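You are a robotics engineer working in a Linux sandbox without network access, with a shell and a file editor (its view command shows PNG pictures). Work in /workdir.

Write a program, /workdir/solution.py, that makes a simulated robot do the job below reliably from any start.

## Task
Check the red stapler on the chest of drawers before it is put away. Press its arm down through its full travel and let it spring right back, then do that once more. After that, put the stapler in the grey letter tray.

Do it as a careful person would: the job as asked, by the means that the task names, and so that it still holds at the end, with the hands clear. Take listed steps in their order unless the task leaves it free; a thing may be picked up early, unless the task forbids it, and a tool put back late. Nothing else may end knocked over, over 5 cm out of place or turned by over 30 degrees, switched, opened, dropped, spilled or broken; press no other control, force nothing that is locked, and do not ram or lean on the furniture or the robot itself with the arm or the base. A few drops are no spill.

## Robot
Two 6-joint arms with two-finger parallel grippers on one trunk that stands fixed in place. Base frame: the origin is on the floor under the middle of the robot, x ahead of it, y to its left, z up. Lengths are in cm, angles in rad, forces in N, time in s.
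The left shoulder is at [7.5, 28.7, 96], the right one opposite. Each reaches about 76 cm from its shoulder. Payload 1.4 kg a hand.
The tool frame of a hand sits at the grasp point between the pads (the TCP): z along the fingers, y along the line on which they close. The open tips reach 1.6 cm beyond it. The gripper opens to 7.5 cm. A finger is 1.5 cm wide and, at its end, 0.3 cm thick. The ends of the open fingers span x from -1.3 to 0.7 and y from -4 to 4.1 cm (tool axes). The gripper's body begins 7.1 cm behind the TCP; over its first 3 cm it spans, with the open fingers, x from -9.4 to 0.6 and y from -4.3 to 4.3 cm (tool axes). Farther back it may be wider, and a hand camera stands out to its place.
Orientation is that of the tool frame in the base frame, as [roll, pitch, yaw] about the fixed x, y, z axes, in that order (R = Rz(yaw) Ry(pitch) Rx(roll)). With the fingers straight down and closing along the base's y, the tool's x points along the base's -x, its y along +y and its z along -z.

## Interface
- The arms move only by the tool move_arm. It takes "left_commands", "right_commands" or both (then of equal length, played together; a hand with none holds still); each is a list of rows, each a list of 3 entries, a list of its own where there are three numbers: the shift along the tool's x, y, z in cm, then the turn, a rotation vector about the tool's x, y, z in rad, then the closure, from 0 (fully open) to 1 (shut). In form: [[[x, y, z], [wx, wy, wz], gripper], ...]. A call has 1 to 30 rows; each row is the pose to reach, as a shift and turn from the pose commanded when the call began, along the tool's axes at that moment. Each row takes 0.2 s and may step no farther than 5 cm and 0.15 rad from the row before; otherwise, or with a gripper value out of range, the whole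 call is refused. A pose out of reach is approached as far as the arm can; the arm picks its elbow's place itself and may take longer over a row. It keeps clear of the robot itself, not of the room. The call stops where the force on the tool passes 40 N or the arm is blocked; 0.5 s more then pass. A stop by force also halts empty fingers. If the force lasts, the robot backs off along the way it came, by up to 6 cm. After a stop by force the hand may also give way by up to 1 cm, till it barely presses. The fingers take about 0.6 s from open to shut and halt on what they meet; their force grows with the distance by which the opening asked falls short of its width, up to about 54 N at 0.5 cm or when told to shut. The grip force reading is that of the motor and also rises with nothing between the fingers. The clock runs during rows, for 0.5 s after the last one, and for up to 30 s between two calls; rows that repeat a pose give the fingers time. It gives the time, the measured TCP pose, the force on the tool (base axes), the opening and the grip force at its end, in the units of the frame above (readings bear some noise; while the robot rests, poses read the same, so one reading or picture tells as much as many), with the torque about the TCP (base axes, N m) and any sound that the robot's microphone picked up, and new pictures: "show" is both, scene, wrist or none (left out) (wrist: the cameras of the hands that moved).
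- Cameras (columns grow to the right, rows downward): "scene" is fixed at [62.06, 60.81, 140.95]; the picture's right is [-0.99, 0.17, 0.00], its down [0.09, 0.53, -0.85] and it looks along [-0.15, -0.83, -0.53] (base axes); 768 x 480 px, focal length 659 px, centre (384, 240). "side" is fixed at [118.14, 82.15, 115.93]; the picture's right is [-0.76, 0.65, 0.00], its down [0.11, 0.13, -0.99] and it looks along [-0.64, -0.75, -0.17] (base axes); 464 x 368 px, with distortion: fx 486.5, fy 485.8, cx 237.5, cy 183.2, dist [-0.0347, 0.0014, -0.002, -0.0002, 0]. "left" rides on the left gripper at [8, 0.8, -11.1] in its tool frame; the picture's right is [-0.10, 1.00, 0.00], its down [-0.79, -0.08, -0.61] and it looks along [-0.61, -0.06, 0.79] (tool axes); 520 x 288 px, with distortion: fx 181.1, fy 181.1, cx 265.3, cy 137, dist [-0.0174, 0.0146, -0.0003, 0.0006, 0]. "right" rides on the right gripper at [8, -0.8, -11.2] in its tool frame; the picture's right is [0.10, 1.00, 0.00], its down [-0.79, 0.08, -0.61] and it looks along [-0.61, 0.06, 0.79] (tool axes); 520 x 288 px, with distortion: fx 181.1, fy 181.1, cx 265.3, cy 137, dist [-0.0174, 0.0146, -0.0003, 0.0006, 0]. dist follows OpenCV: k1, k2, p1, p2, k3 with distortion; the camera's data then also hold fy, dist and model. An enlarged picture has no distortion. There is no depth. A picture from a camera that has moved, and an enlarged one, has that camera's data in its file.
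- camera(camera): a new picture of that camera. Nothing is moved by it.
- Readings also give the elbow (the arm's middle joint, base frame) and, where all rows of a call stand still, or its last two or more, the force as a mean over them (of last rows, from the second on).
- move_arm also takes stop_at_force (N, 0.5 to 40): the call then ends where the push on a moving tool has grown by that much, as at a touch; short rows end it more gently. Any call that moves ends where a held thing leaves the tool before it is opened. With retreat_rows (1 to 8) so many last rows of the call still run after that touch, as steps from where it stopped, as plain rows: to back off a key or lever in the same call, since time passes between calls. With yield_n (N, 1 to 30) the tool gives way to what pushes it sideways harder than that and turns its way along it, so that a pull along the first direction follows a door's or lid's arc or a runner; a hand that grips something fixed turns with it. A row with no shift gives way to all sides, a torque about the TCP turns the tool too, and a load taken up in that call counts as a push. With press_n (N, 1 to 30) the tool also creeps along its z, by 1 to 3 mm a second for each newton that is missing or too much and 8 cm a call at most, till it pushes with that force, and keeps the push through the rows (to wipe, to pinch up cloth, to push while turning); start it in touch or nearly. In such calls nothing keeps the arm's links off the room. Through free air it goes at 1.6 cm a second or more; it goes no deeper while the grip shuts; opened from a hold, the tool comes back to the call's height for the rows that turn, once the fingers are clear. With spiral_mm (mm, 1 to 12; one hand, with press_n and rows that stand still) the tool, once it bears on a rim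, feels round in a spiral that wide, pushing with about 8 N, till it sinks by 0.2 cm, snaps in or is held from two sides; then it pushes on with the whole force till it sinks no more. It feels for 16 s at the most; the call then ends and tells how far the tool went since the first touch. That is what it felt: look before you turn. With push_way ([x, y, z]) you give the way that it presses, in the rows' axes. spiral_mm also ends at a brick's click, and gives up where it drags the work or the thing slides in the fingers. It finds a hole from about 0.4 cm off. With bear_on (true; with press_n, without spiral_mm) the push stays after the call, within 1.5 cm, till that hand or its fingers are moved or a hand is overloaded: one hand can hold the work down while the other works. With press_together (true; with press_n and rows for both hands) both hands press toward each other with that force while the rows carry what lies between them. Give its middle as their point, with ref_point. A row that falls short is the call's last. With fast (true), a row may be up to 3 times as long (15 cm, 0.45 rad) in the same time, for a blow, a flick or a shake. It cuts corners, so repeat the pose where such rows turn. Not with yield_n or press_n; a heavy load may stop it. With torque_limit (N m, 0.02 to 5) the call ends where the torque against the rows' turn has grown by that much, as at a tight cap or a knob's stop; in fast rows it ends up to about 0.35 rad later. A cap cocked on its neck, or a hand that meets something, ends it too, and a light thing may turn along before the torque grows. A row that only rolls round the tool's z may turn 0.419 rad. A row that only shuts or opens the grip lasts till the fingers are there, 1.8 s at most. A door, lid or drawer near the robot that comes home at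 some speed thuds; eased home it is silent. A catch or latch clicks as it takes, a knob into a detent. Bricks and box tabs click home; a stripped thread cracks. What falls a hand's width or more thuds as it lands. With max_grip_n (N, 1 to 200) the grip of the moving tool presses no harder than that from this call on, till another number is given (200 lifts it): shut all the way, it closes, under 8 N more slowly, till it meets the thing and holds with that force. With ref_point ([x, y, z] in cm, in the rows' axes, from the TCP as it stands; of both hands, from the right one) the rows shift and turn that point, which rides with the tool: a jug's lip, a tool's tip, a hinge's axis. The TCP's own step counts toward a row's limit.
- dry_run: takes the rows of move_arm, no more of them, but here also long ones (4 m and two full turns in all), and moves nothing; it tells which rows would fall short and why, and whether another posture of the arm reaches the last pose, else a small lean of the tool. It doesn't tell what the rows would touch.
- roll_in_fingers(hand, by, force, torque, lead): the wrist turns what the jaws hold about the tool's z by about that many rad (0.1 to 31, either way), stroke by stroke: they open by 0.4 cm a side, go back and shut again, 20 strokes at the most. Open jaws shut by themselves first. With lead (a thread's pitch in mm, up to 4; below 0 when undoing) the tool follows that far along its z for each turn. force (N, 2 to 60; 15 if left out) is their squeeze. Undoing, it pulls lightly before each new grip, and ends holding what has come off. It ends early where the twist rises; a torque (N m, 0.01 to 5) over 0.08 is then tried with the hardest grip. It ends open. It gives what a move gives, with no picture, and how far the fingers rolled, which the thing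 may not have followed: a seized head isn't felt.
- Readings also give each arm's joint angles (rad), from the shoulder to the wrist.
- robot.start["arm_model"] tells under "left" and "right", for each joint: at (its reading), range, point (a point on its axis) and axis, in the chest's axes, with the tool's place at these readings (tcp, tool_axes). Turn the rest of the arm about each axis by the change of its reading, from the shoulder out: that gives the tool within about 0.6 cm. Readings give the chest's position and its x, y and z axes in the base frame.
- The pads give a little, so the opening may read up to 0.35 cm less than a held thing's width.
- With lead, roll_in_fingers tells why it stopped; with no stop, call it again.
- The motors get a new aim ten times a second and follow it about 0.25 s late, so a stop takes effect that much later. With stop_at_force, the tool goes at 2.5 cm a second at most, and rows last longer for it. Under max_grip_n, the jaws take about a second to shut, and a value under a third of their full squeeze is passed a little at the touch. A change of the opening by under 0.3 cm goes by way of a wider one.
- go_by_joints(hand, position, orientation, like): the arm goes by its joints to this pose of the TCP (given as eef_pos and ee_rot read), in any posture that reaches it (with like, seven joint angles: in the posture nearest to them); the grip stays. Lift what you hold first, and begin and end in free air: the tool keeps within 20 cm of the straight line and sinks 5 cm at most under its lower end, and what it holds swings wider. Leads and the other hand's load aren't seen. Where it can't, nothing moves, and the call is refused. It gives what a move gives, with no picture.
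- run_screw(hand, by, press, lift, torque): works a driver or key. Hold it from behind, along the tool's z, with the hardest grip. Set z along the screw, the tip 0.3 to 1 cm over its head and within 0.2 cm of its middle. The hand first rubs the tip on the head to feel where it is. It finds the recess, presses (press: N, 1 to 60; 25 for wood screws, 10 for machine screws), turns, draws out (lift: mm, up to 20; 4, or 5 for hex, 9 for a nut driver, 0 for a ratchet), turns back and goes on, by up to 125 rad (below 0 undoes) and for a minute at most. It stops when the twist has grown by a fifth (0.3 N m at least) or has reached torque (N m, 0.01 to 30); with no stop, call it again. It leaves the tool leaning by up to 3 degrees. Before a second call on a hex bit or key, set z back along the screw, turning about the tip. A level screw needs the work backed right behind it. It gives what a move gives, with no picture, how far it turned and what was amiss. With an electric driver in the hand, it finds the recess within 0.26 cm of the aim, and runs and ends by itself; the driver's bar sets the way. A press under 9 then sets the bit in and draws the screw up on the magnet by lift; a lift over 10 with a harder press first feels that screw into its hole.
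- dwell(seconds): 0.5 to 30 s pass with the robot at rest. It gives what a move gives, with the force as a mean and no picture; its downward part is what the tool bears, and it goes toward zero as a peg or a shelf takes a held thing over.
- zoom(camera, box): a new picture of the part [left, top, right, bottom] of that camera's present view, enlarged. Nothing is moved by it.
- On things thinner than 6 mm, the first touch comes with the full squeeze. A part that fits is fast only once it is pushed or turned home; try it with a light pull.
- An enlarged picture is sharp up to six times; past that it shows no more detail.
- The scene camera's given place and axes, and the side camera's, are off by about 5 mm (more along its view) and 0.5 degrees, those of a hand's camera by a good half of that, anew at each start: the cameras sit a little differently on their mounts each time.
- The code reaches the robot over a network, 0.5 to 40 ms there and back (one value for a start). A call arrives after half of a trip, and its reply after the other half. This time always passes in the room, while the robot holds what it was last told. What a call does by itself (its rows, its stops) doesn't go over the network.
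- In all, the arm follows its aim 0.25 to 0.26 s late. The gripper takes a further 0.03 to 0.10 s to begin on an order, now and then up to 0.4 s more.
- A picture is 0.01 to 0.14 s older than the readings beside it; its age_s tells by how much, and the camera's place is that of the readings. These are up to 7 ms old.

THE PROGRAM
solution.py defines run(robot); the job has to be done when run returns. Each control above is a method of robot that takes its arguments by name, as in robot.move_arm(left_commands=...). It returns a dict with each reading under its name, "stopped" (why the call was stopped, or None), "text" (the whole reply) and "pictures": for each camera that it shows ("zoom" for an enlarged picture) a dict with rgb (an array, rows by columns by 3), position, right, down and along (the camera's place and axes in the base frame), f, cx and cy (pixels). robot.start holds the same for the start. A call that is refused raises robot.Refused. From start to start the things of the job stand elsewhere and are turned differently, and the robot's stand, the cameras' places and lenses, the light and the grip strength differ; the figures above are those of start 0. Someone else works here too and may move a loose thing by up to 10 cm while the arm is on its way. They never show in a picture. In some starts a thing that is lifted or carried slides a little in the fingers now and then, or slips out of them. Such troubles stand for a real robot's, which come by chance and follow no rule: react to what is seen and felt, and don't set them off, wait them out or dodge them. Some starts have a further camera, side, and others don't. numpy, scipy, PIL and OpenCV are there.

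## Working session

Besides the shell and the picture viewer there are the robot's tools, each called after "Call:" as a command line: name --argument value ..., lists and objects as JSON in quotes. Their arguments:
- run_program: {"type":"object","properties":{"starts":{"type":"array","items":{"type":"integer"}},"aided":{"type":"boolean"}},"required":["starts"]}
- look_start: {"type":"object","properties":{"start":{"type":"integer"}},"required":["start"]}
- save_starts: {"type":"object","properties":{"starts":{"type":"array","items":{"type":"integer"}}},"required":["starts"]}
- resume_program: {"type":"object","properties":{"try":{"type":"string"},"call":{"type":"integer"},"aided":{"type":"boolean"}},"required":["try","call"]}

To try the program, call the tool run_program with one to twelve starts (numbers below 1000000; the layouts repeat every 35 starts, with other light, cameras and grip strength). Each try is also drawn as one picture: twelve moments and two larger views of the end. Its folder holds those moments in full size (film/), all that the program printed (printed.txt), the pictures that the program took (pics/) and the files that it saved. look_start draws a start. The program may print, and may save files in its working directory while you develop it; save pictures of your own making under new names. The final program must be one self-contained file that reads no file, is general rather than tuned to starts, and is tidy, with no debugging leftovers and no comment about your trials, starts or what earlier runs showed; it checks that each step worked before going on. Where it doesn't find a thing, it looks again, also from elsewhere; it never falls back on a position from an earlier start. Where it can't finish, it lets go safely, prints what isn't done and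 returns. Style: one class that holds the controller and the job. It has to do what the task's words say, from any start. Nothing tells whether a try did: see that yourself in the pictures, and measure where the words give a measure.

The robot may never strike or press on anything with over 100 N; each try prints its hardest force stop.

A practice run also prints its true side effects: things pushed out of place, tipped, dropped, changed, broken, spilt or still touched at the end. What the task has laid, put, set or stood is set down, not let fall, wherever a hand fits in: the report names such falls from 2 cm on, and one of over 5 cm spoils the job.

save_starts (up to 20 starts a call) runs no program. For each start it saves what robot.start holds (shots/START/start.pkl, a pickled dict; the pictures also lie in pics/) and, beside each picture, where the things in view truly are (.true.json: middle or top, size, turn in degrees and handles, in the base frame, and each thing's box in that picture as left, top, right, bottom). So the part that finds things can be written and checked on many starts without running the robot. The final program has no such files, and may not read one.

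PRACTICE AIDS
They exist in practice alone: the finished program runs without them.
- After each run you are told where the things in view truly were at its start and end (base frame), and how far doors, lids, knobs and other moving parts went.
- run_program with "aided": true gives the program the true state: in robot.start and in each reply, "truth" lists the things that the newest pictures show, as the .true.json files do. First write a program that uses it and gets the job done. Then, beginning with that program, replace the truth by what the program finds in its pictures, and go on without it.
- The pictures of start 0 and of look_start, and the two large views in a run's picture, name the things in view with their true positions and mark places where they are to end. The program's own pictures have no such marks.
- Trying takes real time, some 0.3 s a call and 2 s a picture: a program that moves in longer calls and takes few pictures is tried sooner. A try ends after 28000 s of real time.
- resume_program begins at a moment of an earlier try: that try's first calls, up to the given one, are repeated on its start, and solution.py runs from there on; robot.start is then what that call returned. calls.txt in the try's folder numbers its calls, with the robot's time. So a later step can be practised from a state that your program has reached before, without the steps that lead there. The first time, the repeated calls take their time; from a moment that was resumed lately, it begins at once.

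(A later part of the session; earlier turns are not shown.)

View /workdir/pics/ov0.png

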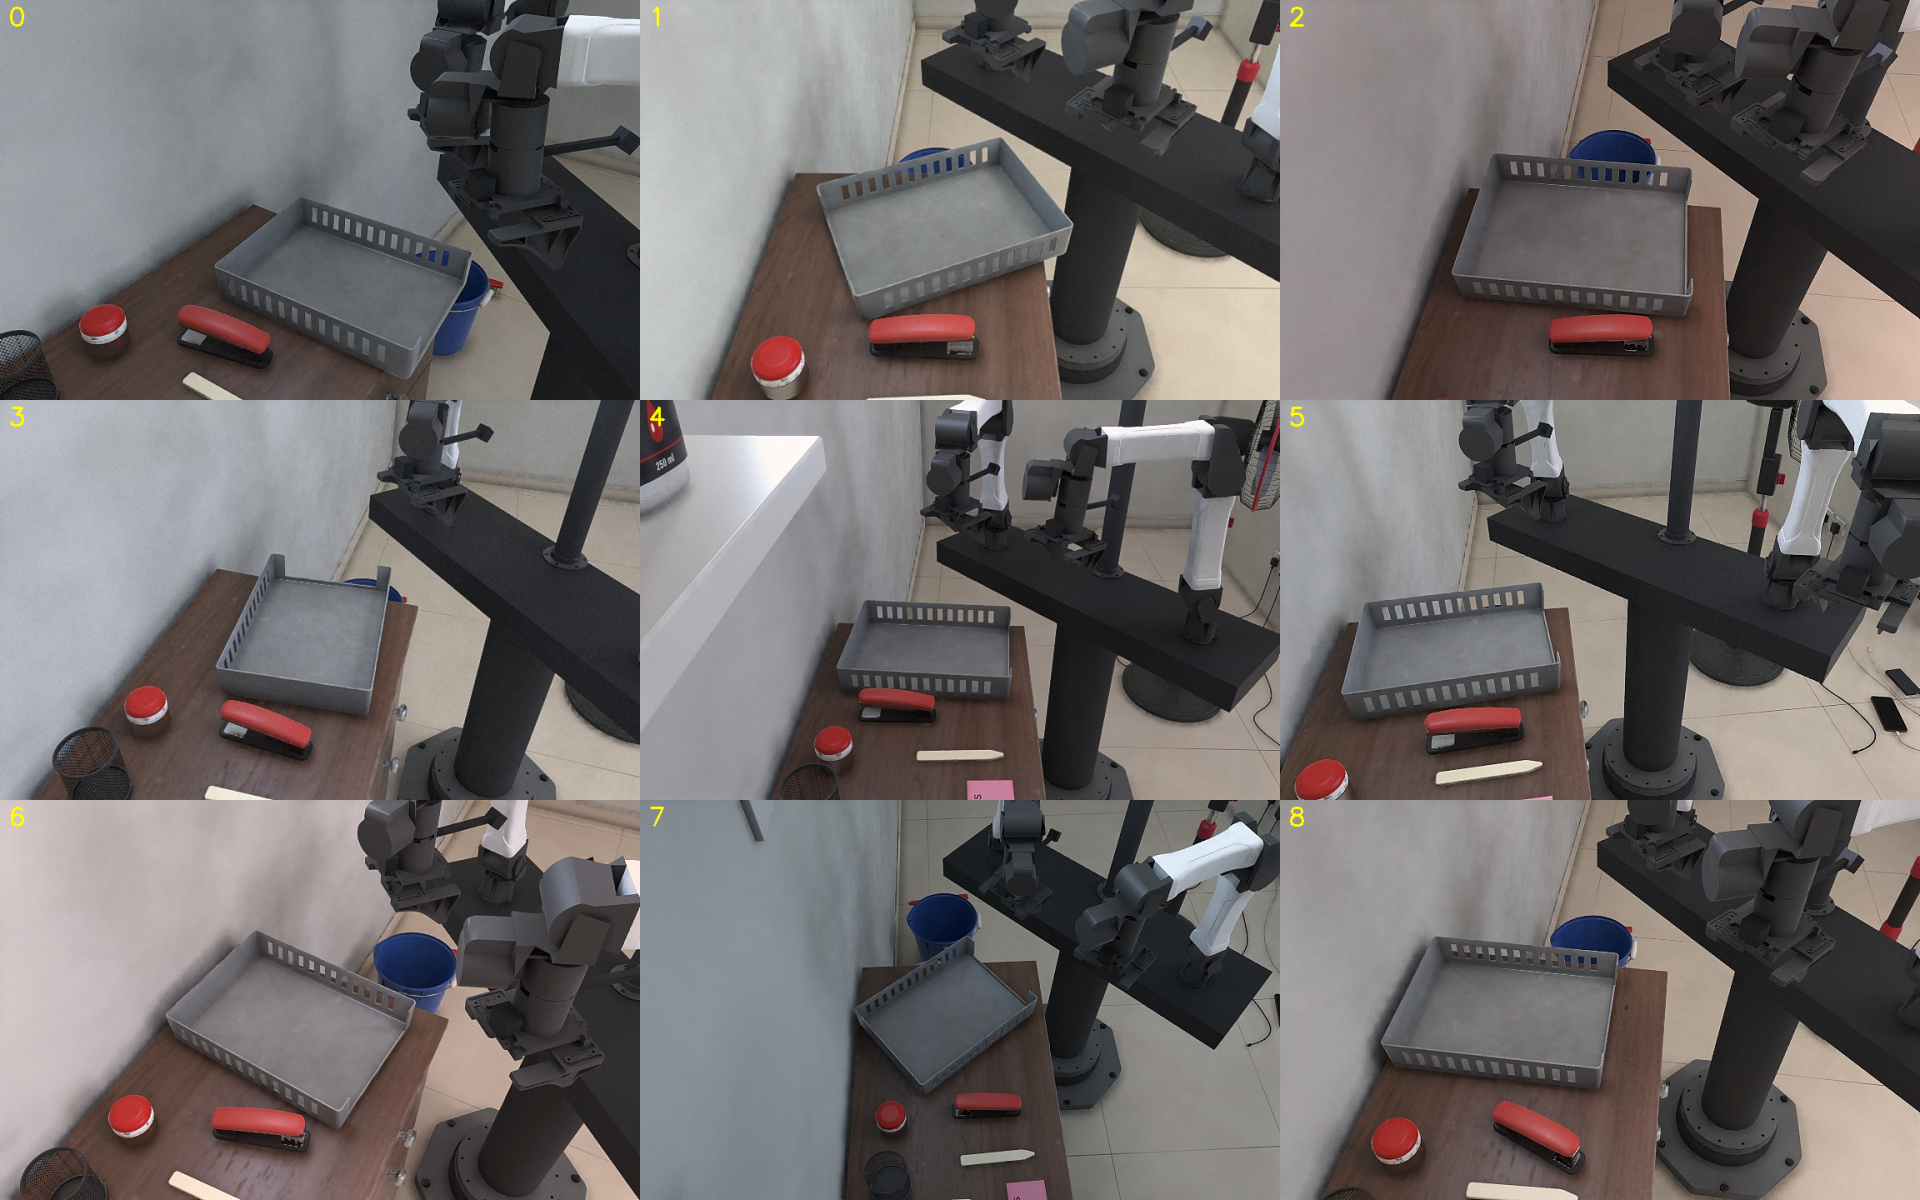

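View /workdir/pics/ov1.png

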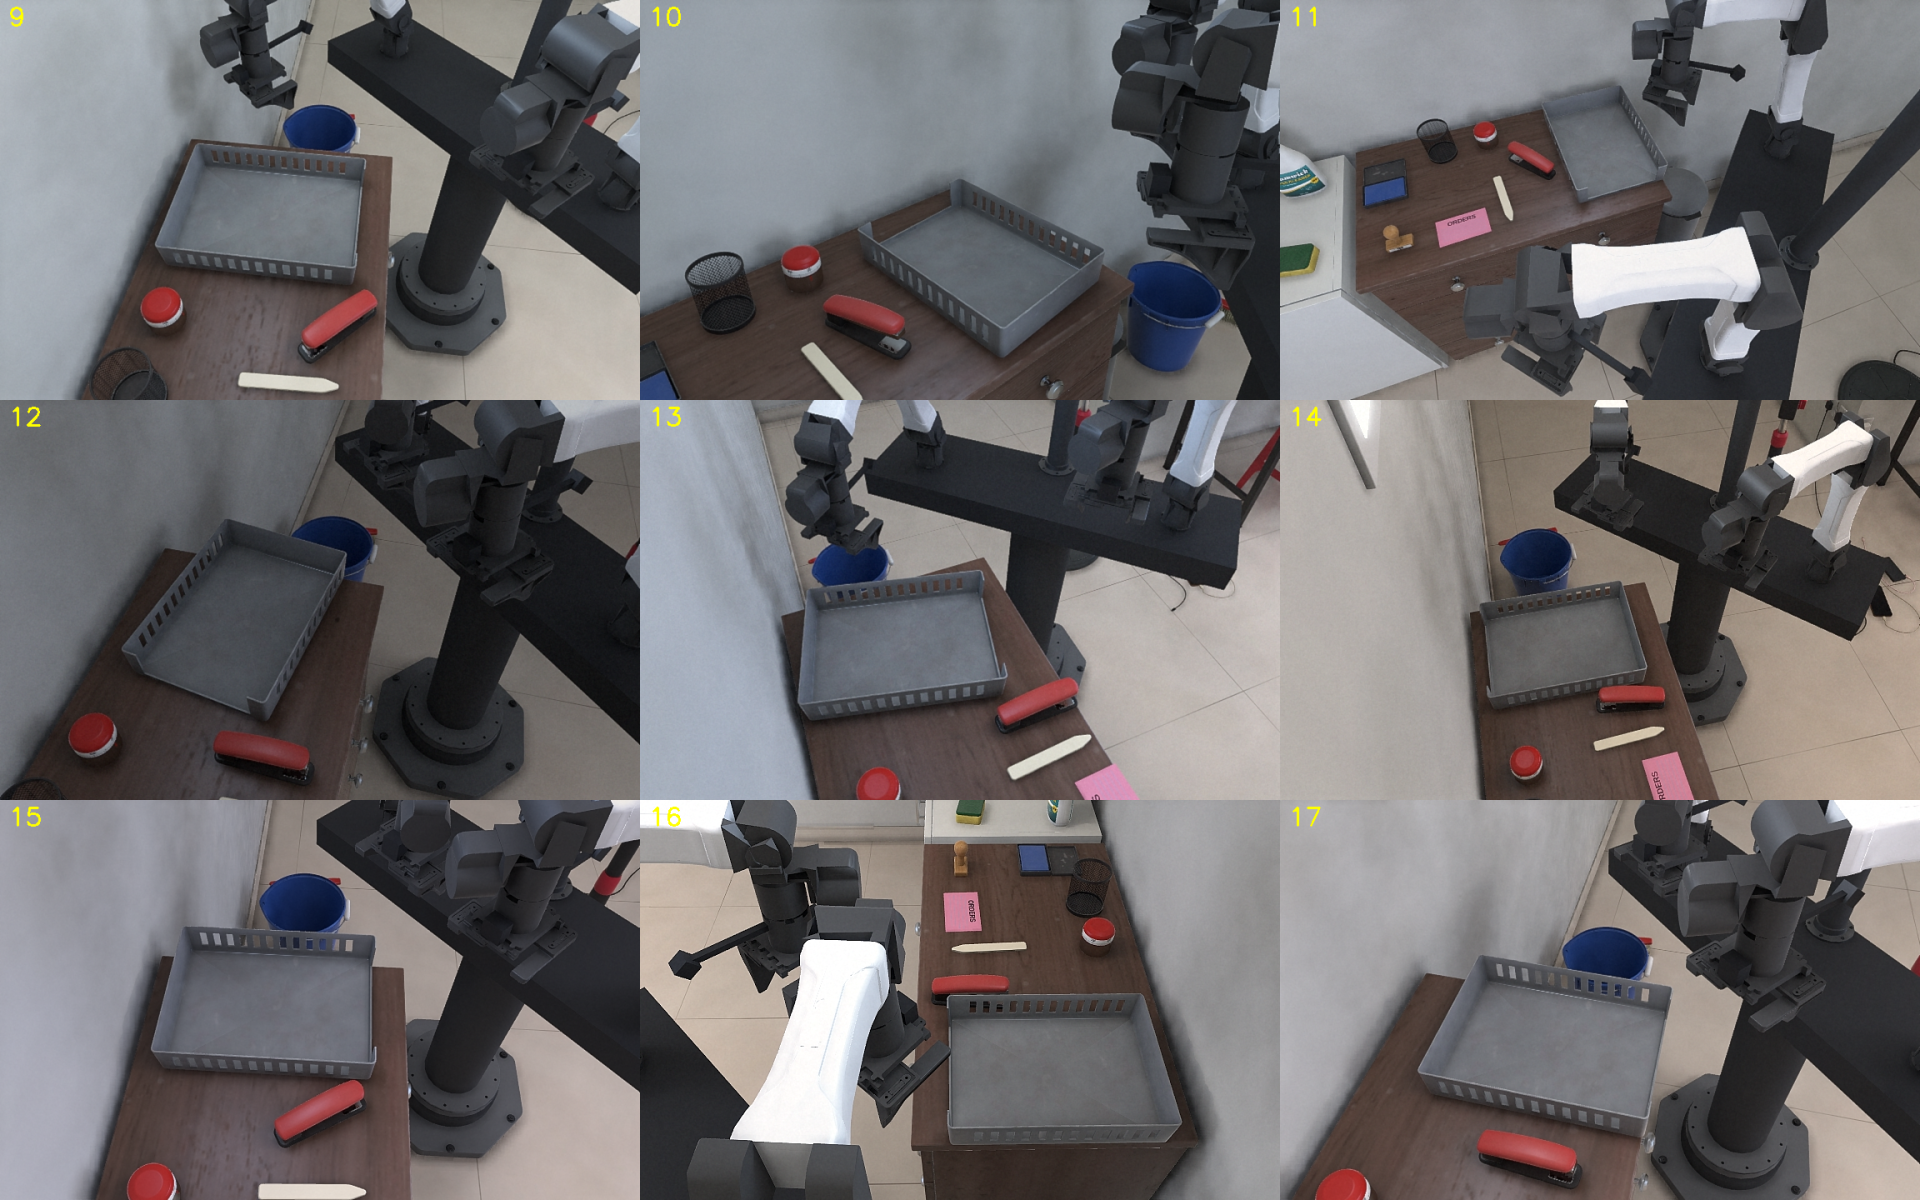

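View /workdir/pics/ov2.png

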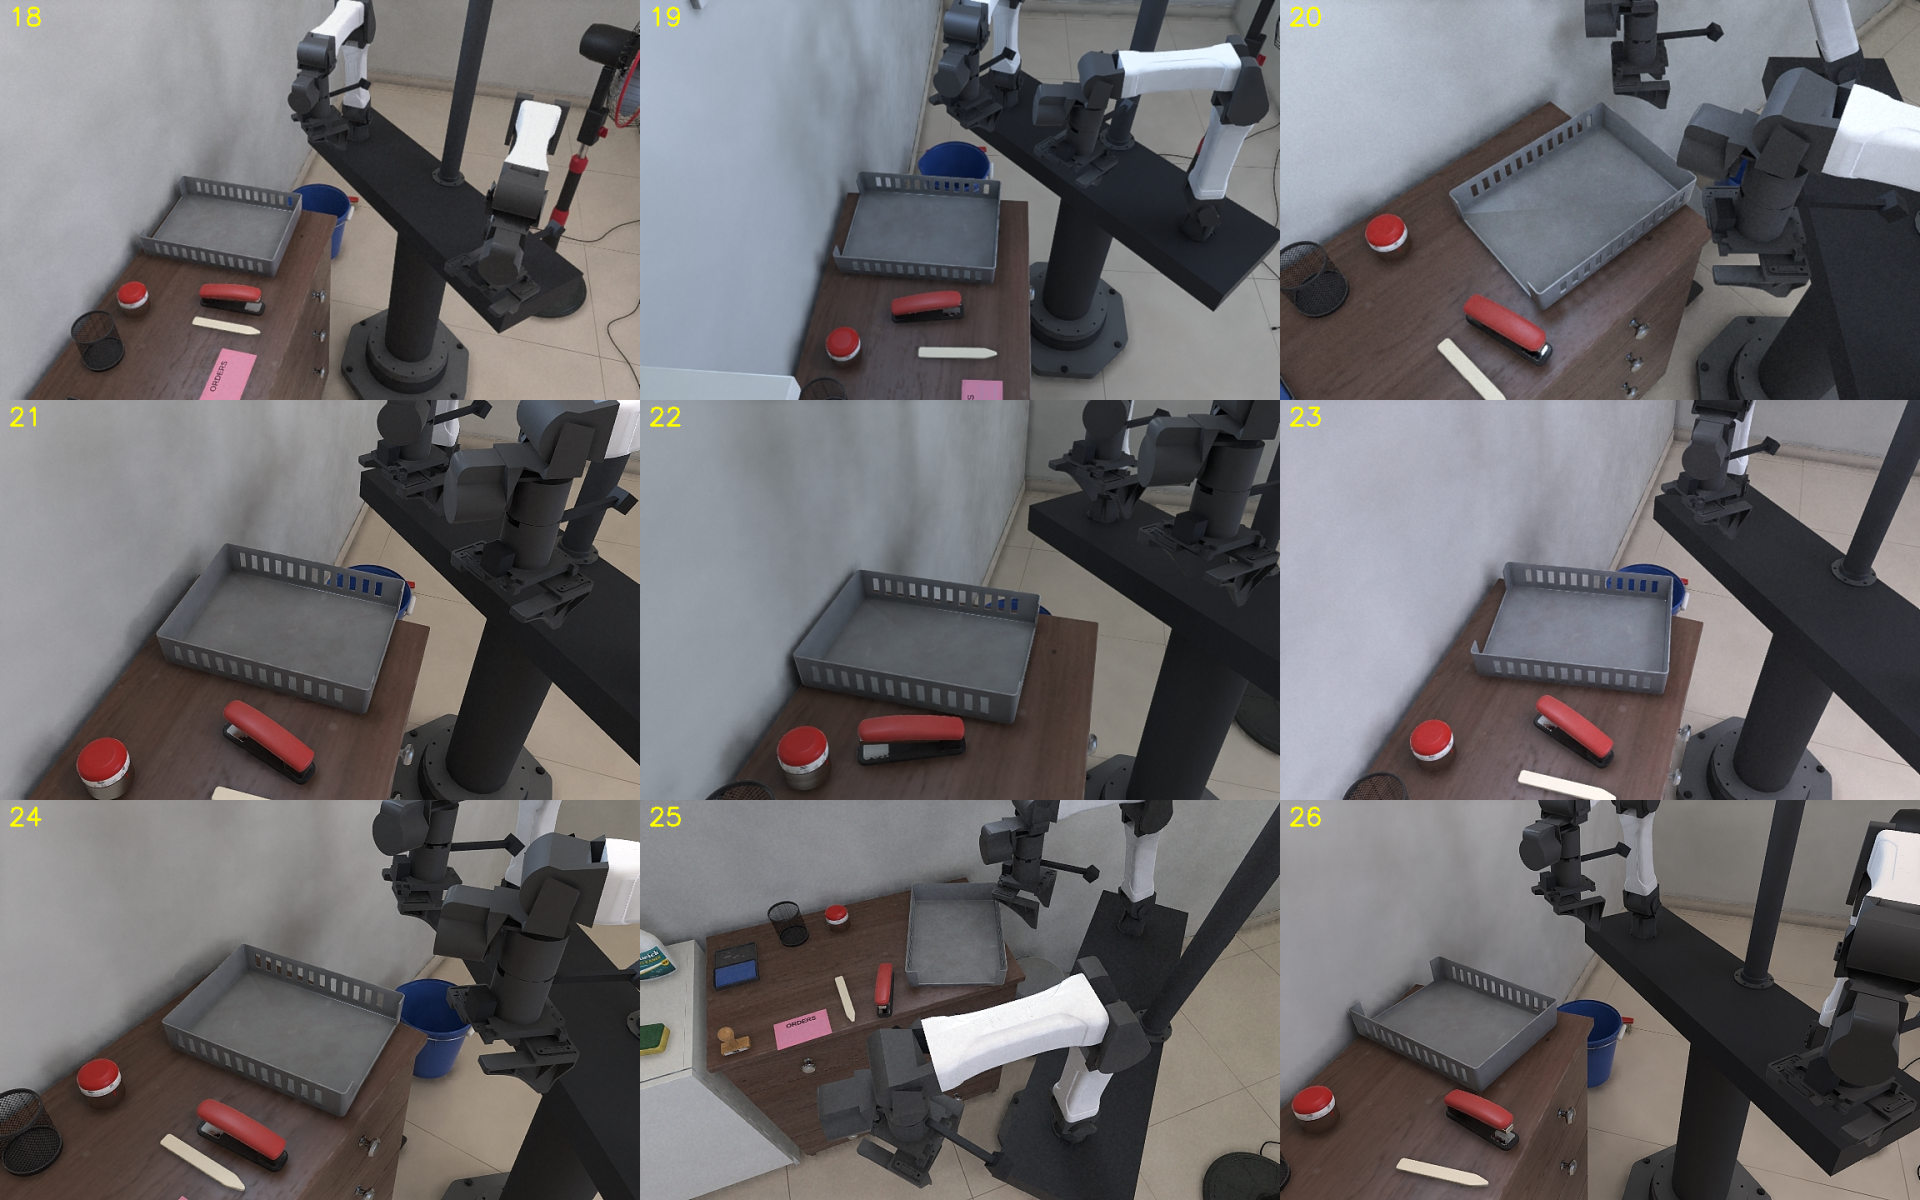

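View /workdir/pics/ov3.png

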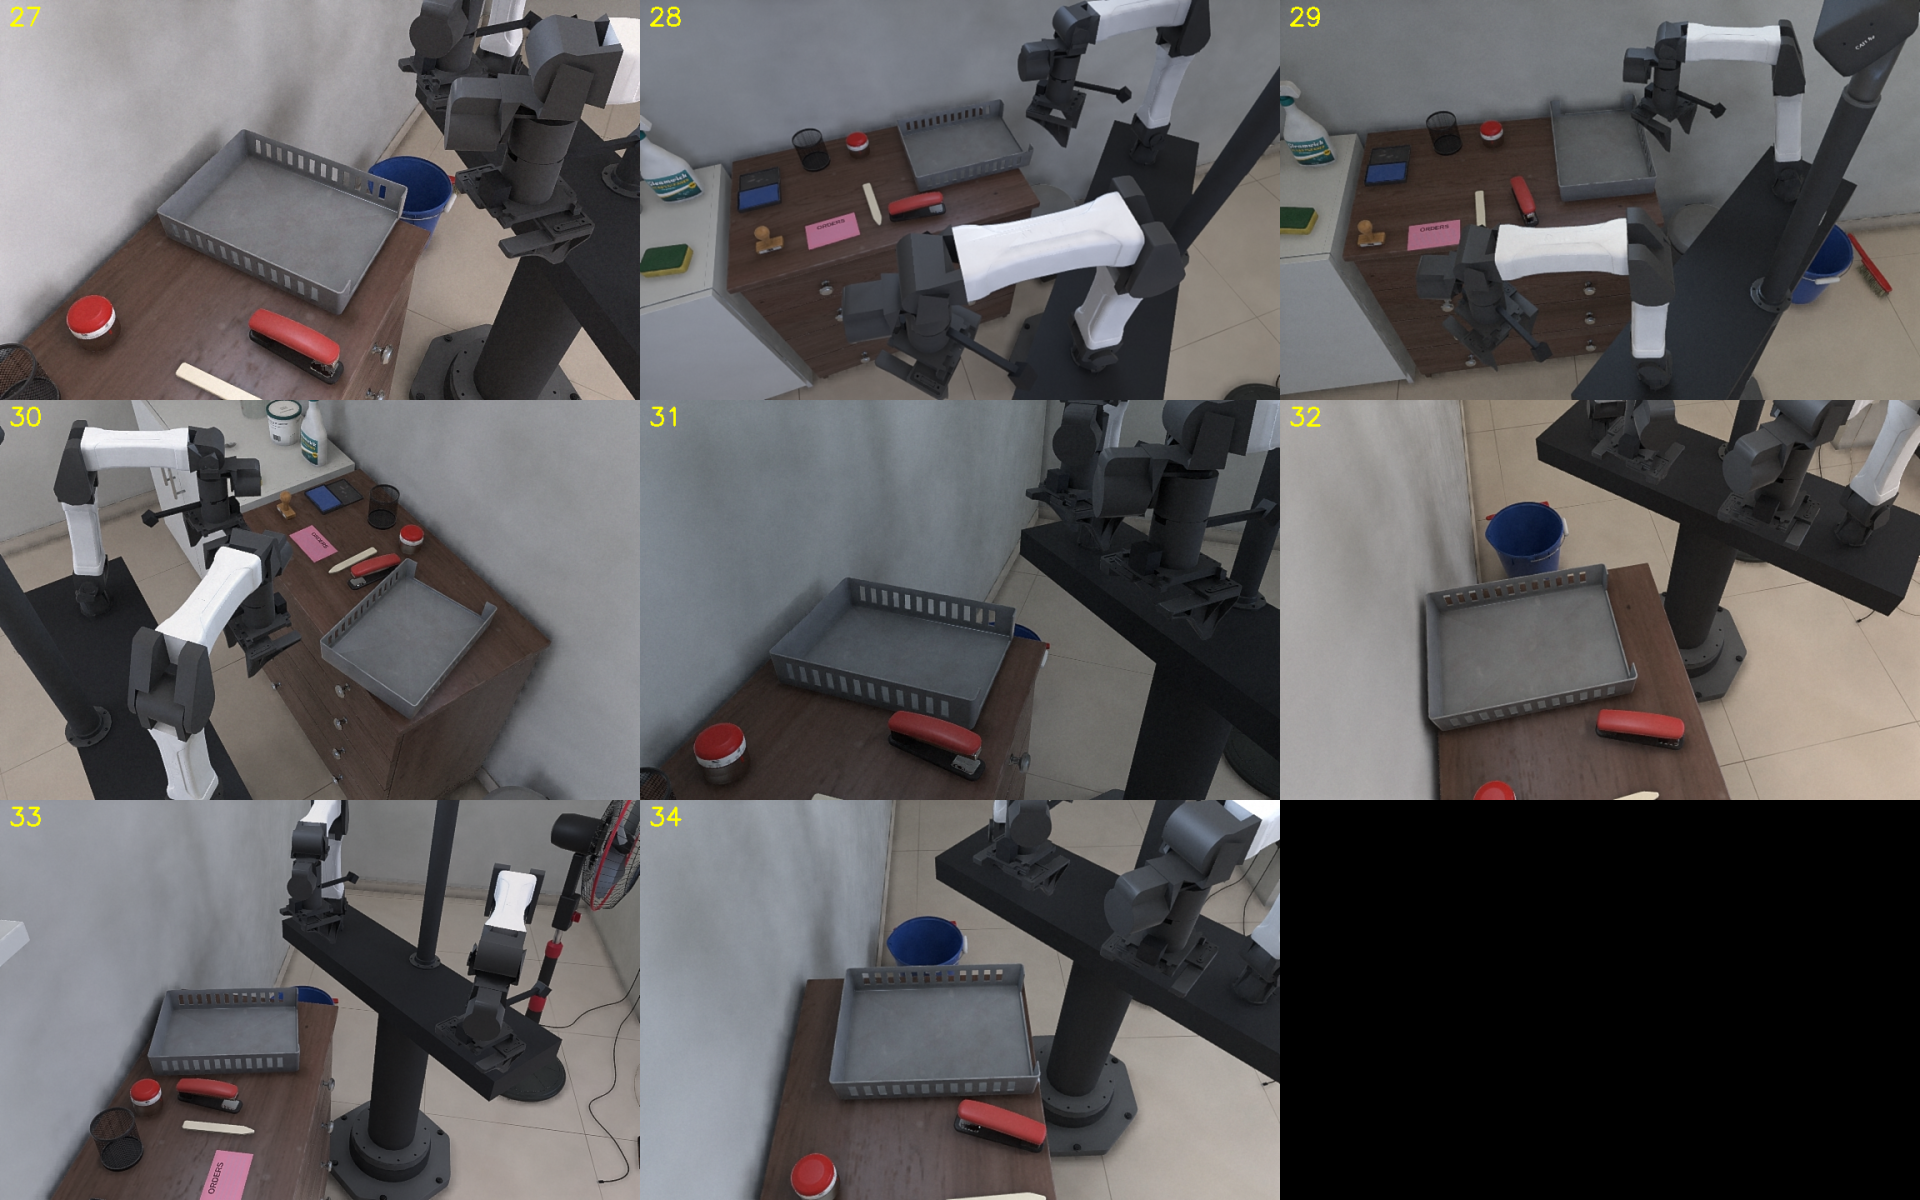

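```bash
cd /workdir; mkdir -p dev; cat > dev/kin.py <<'E'
import numpy as np, pickle, json
from scipy.spatial.transform import Rotation as Rot
def rotm(axis,a):
    x,y,z=axis; K=np.array([[0,-z,y],[z,0,-x],[-y,x,0]])
    return np.eye(3)+np.sin(a)*K+(1-np.cos(a))*K@K
class Arm:
    def __init__(s,start,hand):
        m=start['arm_model'][hand]
        s.idx=[i for i in range(7) if np.linalg.norm(m['axis'][i])>.5]
        C=np.array(start['chest axes']).T; c=np.array(start['chest position'])
        s.q0=np.array(m['at'])[s.idx]; s.lim=np.array(m['range'])[s.idx]
        s.pt=np.array(m['point'])[s.idx]@C.T+c
        ax=np.array(m['axis'])[s.idx]@C.T; s.ax=ax/np.linalg.norm(ax,axis=1)[:,None]
        s.p0=C@np.array(m['tcp'])+c; s.R0=Rot.from_matrix(C@np.array(m['tool_axes']).T).as_matrix()
    def fk(s,q):
        R=np.eye(3);t=np.zeros(3);P=[];A=[]
        for i in range(6):
            P.append(R@s.pt[i]+t);A.append(R@s.ax[i])
            Ri=rotm(s.ax[i],q[i]-s.q0[i]); t=t+R@(s.pt[i]-Ri@s.pt[i]); R=R@Ri
        p=R@s.p0+t;P=np.array(P);A=np.array(A)
        J=np.vstack([np.cross(A,p-P).T,A.T])
        return p,R@s.R0,J,P
    def ik(s,p,R,q=None):
        q=np.array([.4,.9,2.2,.6,1.57,0.]) if q is None else q.copy()
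        W=np.array([1,1,1,20,20,20])
        for it in range(60):
            pp,RR,J,_=s.fk(q)
            e=np.r_[p-pp,Rot.from_matrix(R@RR.T).as_rotvec()]*W
            if np.linalg.norm(e)<.02: return q,True
            J=J*W[:,None]
            dq=np.linalg.solve(J.T@J+.3*np.eye(6),J.T@e)
            q=np.clip(q+dq*min(1,.4/np.abs(dq).max()),s.lim[:,0],s.lim[:,1])
        return q,False
def toolR(head,tilt):
    d=np.array([np.cos(head),np.sin(head),0]);u=np.array([0,0,1.])
    z=d*np.sin(tilt)-u*np.cos(tilt); y=np.cross(u,d); return np.c_[np.cross(y,z),y,z]
def load(s):
    d=pickle.load(open(f'/workdir/shots/{s}/start.pkl','rb'));th={}
    for c in ['scene','left','right','side']:
        try:
            for t in json.load(open(f'/workdir/shots/{s}/pics/000_{c}.true.json'))['things']: th.setdefault(t['name'],t)
        except FileNotFoundError: pass
    return d,th
if __name__=='__main__':
  np.set_printoptions(precision=2,suppress=True,linewidth=200)
  for s in range(35):
    d,th=load(s);out=[]
    for hand in('left','right'):
        A=Arm(d,hand)
        yaw=np.radians(th['stapler']['yaw']);c=np.array(th['stapler']['centre'])
        h=yaw if np.cos(yaw)*(c[0]-6)+np.sin(yaw)*(c[1]-A.pt[0][1])>0 else yaw+np.pi
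        def mint(p,h):
            for t in range(0,91,3):
                q,ok=A.ik(p,toolR(h,np.radians(t)))
                if ok and q[2]<2.75: return t
        tc=np.array(th['letter tray']['centre']);hp=np.array(th['stapler arm']['handles'][0])
        rad=lambda p:np.arctan2(p[1]-A.pt[0][1],p[0]-6)
        out.append((hand,'grasp',mint(np.r_[c[:2],82.5],h),'press',mint(hp,h),mint(hp,rad(hp)),'tray',mint(tc,rad(tc))))
    print(s,round(np.degrees((yaw+np.pi/2)%np.pi-np.pi/2)),out)
E
python3 dev/kin.py
python3 - <<'E'
import cv2,numpy as np
a=cv2.imread('/workdir/shots/22/pics/000_scene.png')[350:460,240:410]
b=cv2.imread('/workdir/shots/31/pics/000_scene.png')[355:465,270:440]
c=cv2.imread('/workdir/shots/0/pics/000_side.png')[40:190,220:390]
d=cv2.imread('/workdir/shots/20/pics/000_scene.png')[0:150,380:550]
cv2.imwrite('/workdir/pics/a.png',cv2.resize(np.vstack([np.hstack([a,b]),np.hstack([c,d])]),None,fx=4,fy=4,interpolation=cv2.INTER_CUBIC))
E
```

```text
0 -30 [('left', 'grasp', 45, 'press', 57, 57, 'tray', 18), ('right', 'grasp', None, 'press', None, 54, 'tray', 0)]
1 -47 [('left', 'grasp', 33, 'press', 24, 24, 'tray', 12), ('right', 'grasp', None, 'press', None, 54, 'tray', 0)]
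2 -41 [('left', 'grasp', 21, 'press', 15, 15, 'tray', 27), ('right', 'grasp', None, 'press', None, 30, 'tray', 0)]
3 -47 [('left', 'grasp', 45, 'press', 57, 51, 'tray', 27), ('right', 'grasp', None, 'press', None, 69, 'tray', 6)]
4 -45 [('left', 'grasp', 45, 'press', 57, 54, 'tray', 24), ('right', 'grasp', None, 'press', None, 48, 'tray', 0)]
5 -40 [('left', 'grasp', 36, 'press', 45, 45, 'tray', 36), ('right', 'grasp', None, 'press', None, 51, 'tray', 3)]
6 -28 [('left', 'grasp', 39, 'press', 30, 30, 'tray', 42), ('right', 'grasp', None, 'press', 84, 45, 'tray', 9)]
7 -45 [('left', 'grasp', 30, 'press', 42, 39, 'tray', 30), ('right', 'grasp', None, 'press', None, 66, 'tray', 9)]
8 -69 [('left', 'grasp', 54, 'press', 48, 33, 'tray', 48), ('right', 'grasp', None, 'press', None, 63, 'tray', 15)]
9 1 [('left', 'grasp', 24, 'press', 33, 33, 'tray', 39), ('right', 'grasp', None, 'press', None, 78, 'tray', 21)]
10 -25 [('left', 'grasp', 51, 'press', 42, 42, 'tray', 33), ('right', 'grasp', None, 'press', None, 84, 'tray', 24)]
11 -6 [('left', 'grasp', 51, 'press', 63, 60, 'tray', 39), ('right', 'grasp', 54, 'press', 66, 57, 'tray', 3)]
12 -47 [('left', 'grasp', 39, 'press', 33, 27, 'tray', 39), ('right', 'grasp', None, 'press', None, 78, 'tray', 18)]
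13 -46 [('left', 'grasp', 18, 'press', 12, 12, 'tray', 42), ('right', 'grasp', None, 'press', None, 54, 'tray', 15)]
14 -53 [('left', 'grasp', 24, 'press', 36, 33, 'tray', 42), ('right', 'grasp', None, 'press', None, 42, 'tray', 12)]
15 -15 [('left', 'grasp', 24, 'press', 18, 18, 'tray', 39), ('right', 'grasp', 48, 'press', 42, 30, 'tray', 0)]
16 -50 [('left', 'grasp', 27, 'press', 39, 36, 'tray', 51), ('right', 'grasp', None, 'press', None, 36, 'tray', 9)]
17 -50 [('left', 'grasp', 36, 'press', 27, 27, 'tray', 24), ('right', 'grasp', None, 'press', None, 54, 'tray', 6)]
18 -42 [('left', 'grasp', 36, 'press', 27, 27, 'tray', 48), ('right', 'grasp', None, 'press', None, 51, 'tray', 9)]
19 -37 [('left', 'grasp', 33, 'press', 24, 24, 'tray', 30), ('right', 'grasp', None, 'press', None, 42, 'tray', 0)]
20 -31 [('left', 'grasp', 30, 'press', 24, 24, 'tray', 36), ('right', 'grasp', None, 'press', None, 69, 'tray', 18)]
21 -61 [('left', 'grasp', 33, 'press', 45, 36, 'tray', 27), ('right', 'grasp', None, 'press', None, 51, 'tray', 3)]
22 -22 [('left', 'grasp', 51, 'press', 66, 66, 'tray', 51), ('right', 'grasp', None, 'press', None, 66, 'tray', 15)]
23 -64 [('left', 'grasp', 39, 'press', 51, 42, 'tray', 39), ('right', 'grasp', None, 'press', None, 45, 'tray', 0)]
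24 -38 [('left', 'grasp', 39, 'press', 51, 48, 'tray', 45), ('right', 'grasp', None, 'press', None, 60, 'tray', 12)]
25 -62 [('left', 'grasp', 18, 'press', 9, 12, 'tray', 30), ('right', 'grasp', None, 'press', None, 51, 'tray', 0)]
26 -62 [('left', 'grasp', 36, 'press', 30, 24, 'tray', 63), ('right', 'grasp', None, 'press', None, 51, 'tray', 12)]
27 -48 [('left', 'grasp', 21, 'press', 15, 15, 'tray', 39), ('right', 'grasp', None, 'press', None, 51, 'tray', 9)]
28 37 [('left', 'grasp', 12, 'press', 6, 9, 'tray', 48), ('right', 'grasp', 39, 'press', 30, 30, 'tray', 9)]
29 -32 [('left', 'grasp', 21, 'press', 15, 15, 'tray', 51), ('right', 'grasp', None, 'press', None, 42, 'tray', 9)]
30 -2 [('left', 'grasp', 51, 'press', 42, 39, 'tray', 63), ('right', 'grasp', None, 'press', 72, 60, 'tray', 33)]
31 -56 [('left', 'grasp', 30, 'press', 24, 21, 'tray', 51), ('right', 'grasp', None, 'press', None, 39, 'tray', 9)]
32 -67 [('left', 'grasp', 42, 'press', 36, 27, 'tray', 51), ('right', 'grasp', None, 'press', None, 66, 'tray', 24)]
33 -52 [('left', 'grasp', 48, 'press', 42, 36, 'tray', 33), ('right', 'grasp', None, 'press', None, 63, 'tray', 12)]
34 -63 [('left', 'grasp', 18, 'press', 30, 24, 'tray', 27), ('right', 'grasp', None, 'press', None, 45, 'tray', 6)]
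```

View /workdir/pics/a.png

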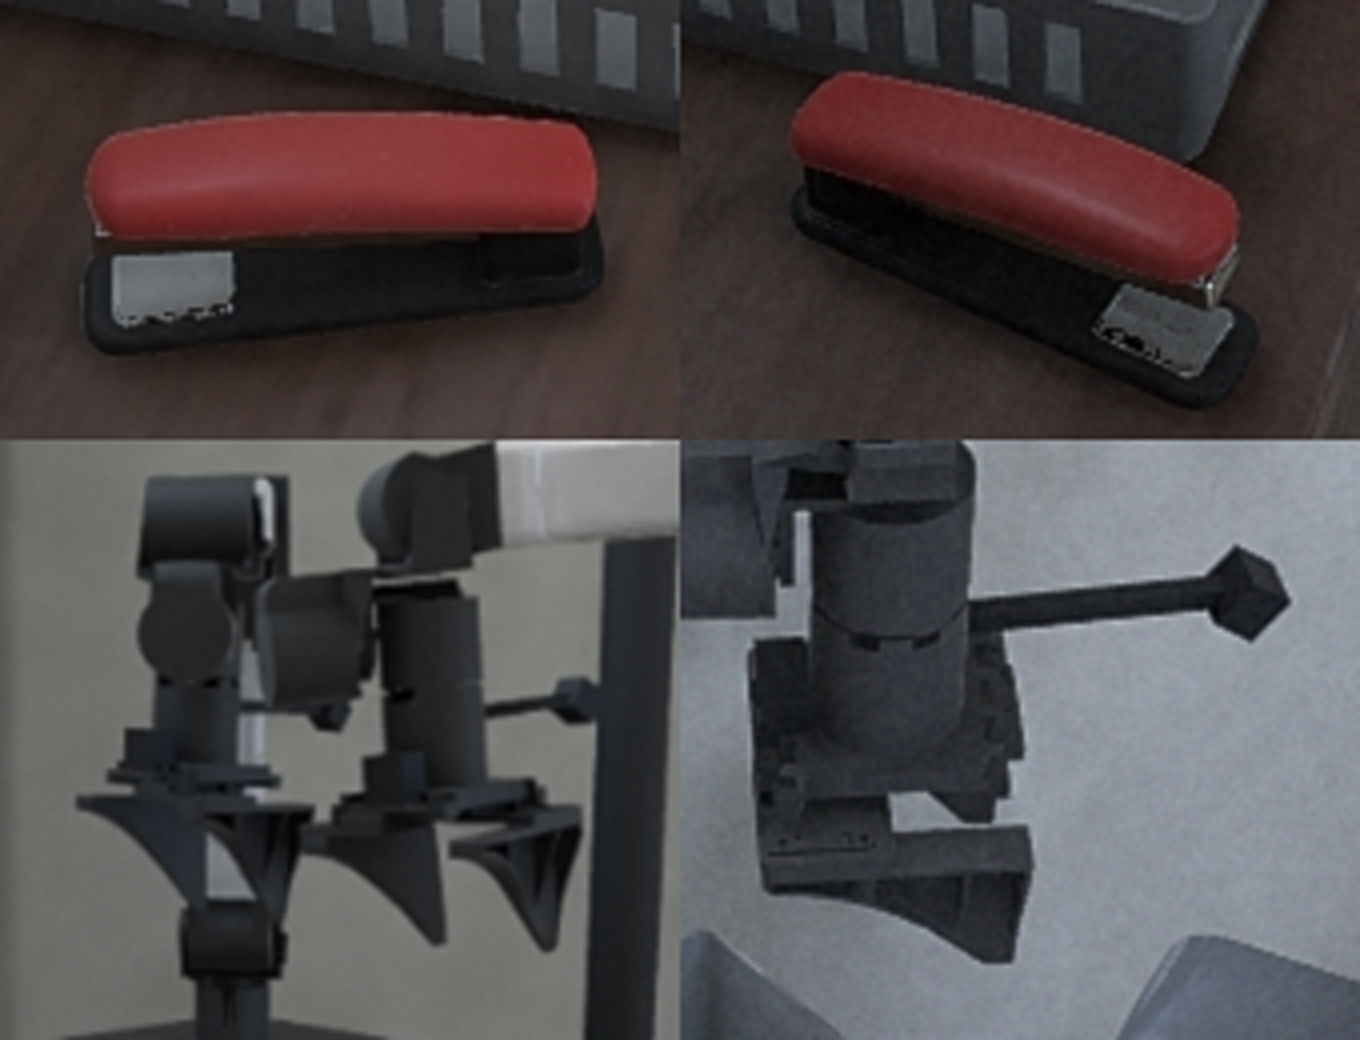

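```bash
cd /workdir; cat > dev/base.py <<'E'
import numpy as np, pickle, cv2
from scipy.spatial.transform import Rotation as Rot
np.set_printoptions(precision=2,suppress=True,linewidth=200)
def toolR(head,tilt):
    d=np.array([np.cos(head),np.sin(head),0]);u=np.array([0,0,1.])
    z=d*np.sin(tilt)-u*np.cos(tilt); y=np.cross(u,d); return np.c_[np.cross(y,z),y,z]
class B:
    def __init__(s,robot):
        s.r=robot;s.last=robot.start;s.log=[('start',robot.start)];s.p,s.R=s.pose();s.g=0.
    def pose(s): return np.array(s.last['left_eef_pos']),Rot.from_euler('xyz',s.last['left_ee_rot']).as_matrix()
    def th(s,n,rep=None):
        t=(rep or s.last)['truth']
        t=t['things'] if isinstance(t,dict) else t
        return next((x for x in t if x['name']==n),None)
    def go(s,p,R=None,g=None,step=3.,hold=0,tag='',**kw):
        R=s.R if R is None else R; s.g=s.g if g is None else g
        d=s.R.T@(p-s.p);w=Rot.from_matrix(s.R.T@R).as_rotvec()
        n=int(min(30-hold,max(1,np.ceil(np.linalg.norm(d)/step),np.ceil(np.linalg.norm(w)/.1))))
        rows=[[(d*min(i,n)/n).tolist(),(w*min(i,n)/n).tolist(),s.g] for i in range(1,n+1+hold)]
        s.last=s.r.move_arm(left_commands=rows,**kw);s.p,s.R=np.array(p,float),R
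        s.log.append((tag,dict(s.last,cmd=(s.p,s.R))))
        mp,mR=s.pose();a=s.th('stapler arm') if 'truth' in s.last else None
        print(tag,'t',s.last['time'],'cmd',s.p,'err',mp-s.p,np.degrees(Rot.from_matrix(mR@s.R.T).as_rotvec()),'F',s.last['left_wrist_force'],'w',s.last['left_grip_width'],s.last['stopped'],a and (a['now'],a['centre']))
    def zoom(s,cam,box,tag=''):
        z=s.r.zoom(camera=cam,box=[int(v) for v in box]);s.log.append((tag,z));return z
    def cam(s,cam,tag=''):
        z=s.r.camera(camera=cam);s.log.append((tag,z));return z
    def save(s): pickle.dump(s.log,open('log.pkl','wb'))
def proj(c,P):
    d=np.atleast_2d(P)-c['position'];z=d@c['along'];return np.c_[c['cx']+c['f']*(d@c['right'])/z,c['cy']+c['f']*(d@c['down'])/z]
E
cat dev/base.py > solution.py; cat >> solution.py <<'E'
def run(robot):
    b=B(robot)
    try:
        st=b.th('stapler');a=b.th('stapler arm');c=np.array(st['centre'])
        for cam in('scene','side'):
            pc=robot.start['pictures'][cam];u,v=proj(pc,c+[0,0,1])[0];r=pc['f']*11/np.linalg.norm(c-pc['position'])
            z=b.zoom(cam,[u-r,v-r*.6,u+r,v+r*.6],'z'+cam)
            print({k:(v if k!='rgb' else v.shape) for k,v in z['pictures']['zoom'].items()},list(z),z['text'])
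        yaw=np.radians(st['yaw']);h=yaw if np.cos(yaw)>0 else yaw+np.pi
        R=toolR(h,np.radians(30 if c[0]<60 else 42));hp=np.array(a['handles'][0])
        b.go(hp+[0,0,12],R,tag='high',show='both')
        print(b.last['text'])
        b.zoom('left',[130,0,400,270],'zl')
        b.go(hp+[0,0,5],R,tag='low',show='both')
        b.go(hp+[0,0,4]-1.4*R[:,2],R,1.,hold=4,tag='shut',show='both')
        b.zoom('left',[130,0,400,270],'zl')
        for i in range(16):
            b.go(b.p-[0,0,.5],hold=2,tag='dn',show='wrist')
            if b.last['stopped']: break
        print(b.last['text'])
        b.cam('scene')
        b.go(hp+[0,0,6],tag='up',show='both')
    finally: b.save()
E
```

```text
(no output)
```

Call:
run_program --starts '[2]' --aided true

```text
start 2: the program ran to its end; ended at 25 s after 25 calls; force stops 0; side effects: none; picture: runs/003_start2/film.png
truly, at the start (base frame, cm): stapler arm middle [55.8, 3.4, 84.1], turned to -0.0 degrees (shut 0.0, open 9.0); stapler middle [55.7, 3.5, 81.6], turned -41.0 degrees; tray top [46.7, -12.7, 80.4], turned -135.0 degrees; letter tray middle [46.7, -12.7, 83.2], turned -135.0 degrees; cream paper creaser middle [62.2, 15.1, 80.3], turned 138.0 degrees
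truly, at the end (base frame, cm): stapler arm middle [55.9, 3.4, 84.1], turned to -0.0 degrees (shut 0.0, open 9.0); stapler middle [55.8, 3.5, 81.6], turned -41.0 degrees; tray top [46.7, -12.7, 80.4], turned -135.0 degrees; cream paper creaser middle [62.2, 15.1, 80.3], turned 138.0 degrees; letter tray middle [46.7, -12.7, 83.2], turned -135.0 degrees; top chest drawer middle [62.9, 13.5, 67.9], slid to 0.0 (shut 0.0, open 34.3); index card middle [66.5, 26.9, 80.1], turned -133.0 degrees; dial middle [79.2, 1.4, 84.8], turned to 0.0 degrees (shut 0.0, open 355.0); kitchen timer middle [79.2, 1.4, 81.7], turned -135.0 degrees; pen pot middle [88.4, 10.6, 84.9], turned 135.0 degrees; rubber stamp middle [77.1, 37.5, 83.9], turned -135.0 degrees; second chest drawer middle [62.8, 13.5, 51.5], slid to 0.0 (shut 0.0, open 34.3)
truly, parts that move: stapler arm turns from 0 (shut) to 9 (open) degrees: -0 at the start, -0 to 9 on the way, -0 at the end; dial turns from 0 (shut) to 355 (open) degrees: 0 at the start, 0 to 0 on the way, 0 at the end; top chest drawer slides from 0 (shut) to 343 (open) mm: 0 at the start, 0 to 0 on the way, 0 at the end; second chest drawer slides from 0 (shut) to 343 (open) mm: 0 at the start, 0 to 0 on the way, 0 at the end
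0.16] F [2.3, -1.0, 1.3] w 0.0 None (-0.0, [55.8, 3.4, 84.1])
dn t 12.3 cmd [52.17  6.66 87.81] err [-0.07 -0.13  0.46] [-0.07 -0.2   0.16] F [1.5, -0.5, 1.1] w 0.0 None (-0.0, [55.8, 3.4, 84.1])
dn t 13.4 cmd [52.17  6.66 87.31] err [-0.03 -0.18  0.66] [-0.18 -0.63  0.16] F [0.8, -1.2, 0.8] w 0.0 None (-0.0, [55.8, 3.4, 84.1])
dn t 14.6 cmd [52.17  6.66 86.81] err [ 0.01 -0.21  0.72] [-0.26 -0.72  0.16] F [0.6, -1.2, 2.5] w 0.0 None (-0.0, [55.8, 3.4, 84.1])
dn t 15.7 cmd [52.17  6.66 86.31] err [-0.02 -0.15  0.77] [-0.26 -0.57  0.22] F [0.9, -1.0, 1.2] w 0.0 None (-0.0, [55.8, 3.4, 84.1])
dn t 16.8 cmd [52.17  6.66 85.81] err [ 0.04 -0.16  0.9 ] [-0.26 -0.72  0.28] F [0.3, -0.1, 2.8] w 0.0 None (0.4, [55.8, 3.5, 84.1])
dn t 18.0 cmd [52.17  6.66 85.31] err [-0.02 -0.14  1.13] [-0.33 -0.8   0.28] F [-0.1, -0.3, 2.4] w 0.0 None (1.7, [55.8, 3.5, 83.9])
dn t 19.1 cmd [52.17  6.66 84.81] err [-0.06 -0.1   1.39] [-0.26 -0.72  0.28] F [-2.0, 0.1, 4.9] w 0.0 None (3.0, [55.8, 3.5, 83.8])
dn t 20.2 cmd [52.17  6.66 84.31] err [-0.13 -0.07  1.58] [-0.26 -0.57  0.22] F [-2.2, 0.5, 5.6] w 0.0 None (4.9, [55.7, 3.5, 83.6])
dn t 21.4 cmd [52.17  6.66 83.81] err [-0.21 -0.01  1.61] [-0.18 -0.48  0.33] F [-1.7, 0.5, 6.0] w 0.0 None (7.4, [55.7, 3.5, 83.4])
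dn t 22.5 cmd [52.17  6.66 83.31] err [-0.23  0.04  1.78] [-0.22 -0.37  0.22] F [-2.7, 1.5, 5.8] w 0.0 None (9.0, [55.7, 3.6, 83.2])
dn t 23.6 cmd [52.17  6.66 82.81] err [-0.21  0.03  2.26] [-0.22 -0.37  0.22] F [-3.6, 1.0, 8.5] w 0.0 None (9.0, [55.7, 3.6, 83.2])
time: 23.6
left_eef_pos: [51.96, 6.69, 85.07]
left_ee_rot: [3.14, 0.531, 2.429]
left_wrist_force: [-3.6, 1.0, 8.5]
left_mean force: [-3.59, 1.4, 8.5]
left_wrist_torque: [0.1, 0.06, 0.04]
left_grip_width: 0.0
left_gripper_force: 40.6
left_joint angles: [0.447, 0.719, 0.0, 1.403, 0.503, 1.44, -0.23]
left_elbow: [23.52, 21.59, 115.8]
right_eef_pos: [25.5, -9.85, 102.12]
right_ee_rot: [-3.14, 0.003, -3.138]
right_wrist_force: [-0.3, 0.5, 0.7]
right_mean force: [-0.03, 0.1, -0.11]
right_wrist_torque: [0.0, -0.02, 0.0]
right_grip_width: 7.5
right_gripper_force: 0.1
right_joint angles: [0.703, 0.166, 0.0, 1.48, 1.494, 1.574, 0.7]
right_elbow: [10.9, -25.92, 122.0]
left joints allow a turn about the tool's z of: [1.745, -2.269]
chest position: [-0.02, -0.01, 96.0]
chest axes: [[1.0, 0.0, 0.0002], [0.0, 1.0, 0.0], [-0.0002, 0.0, 1.0]]
up t 24.8 cmd [52.7  6.2 91.6] err [-0.31  0.09 -1.22] [ 0.3   1.3  -0.07] F [-4.7, 3.1, -3.8] w 0.0 None (-0.0, [55.9, 3.4, 84.1])
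```

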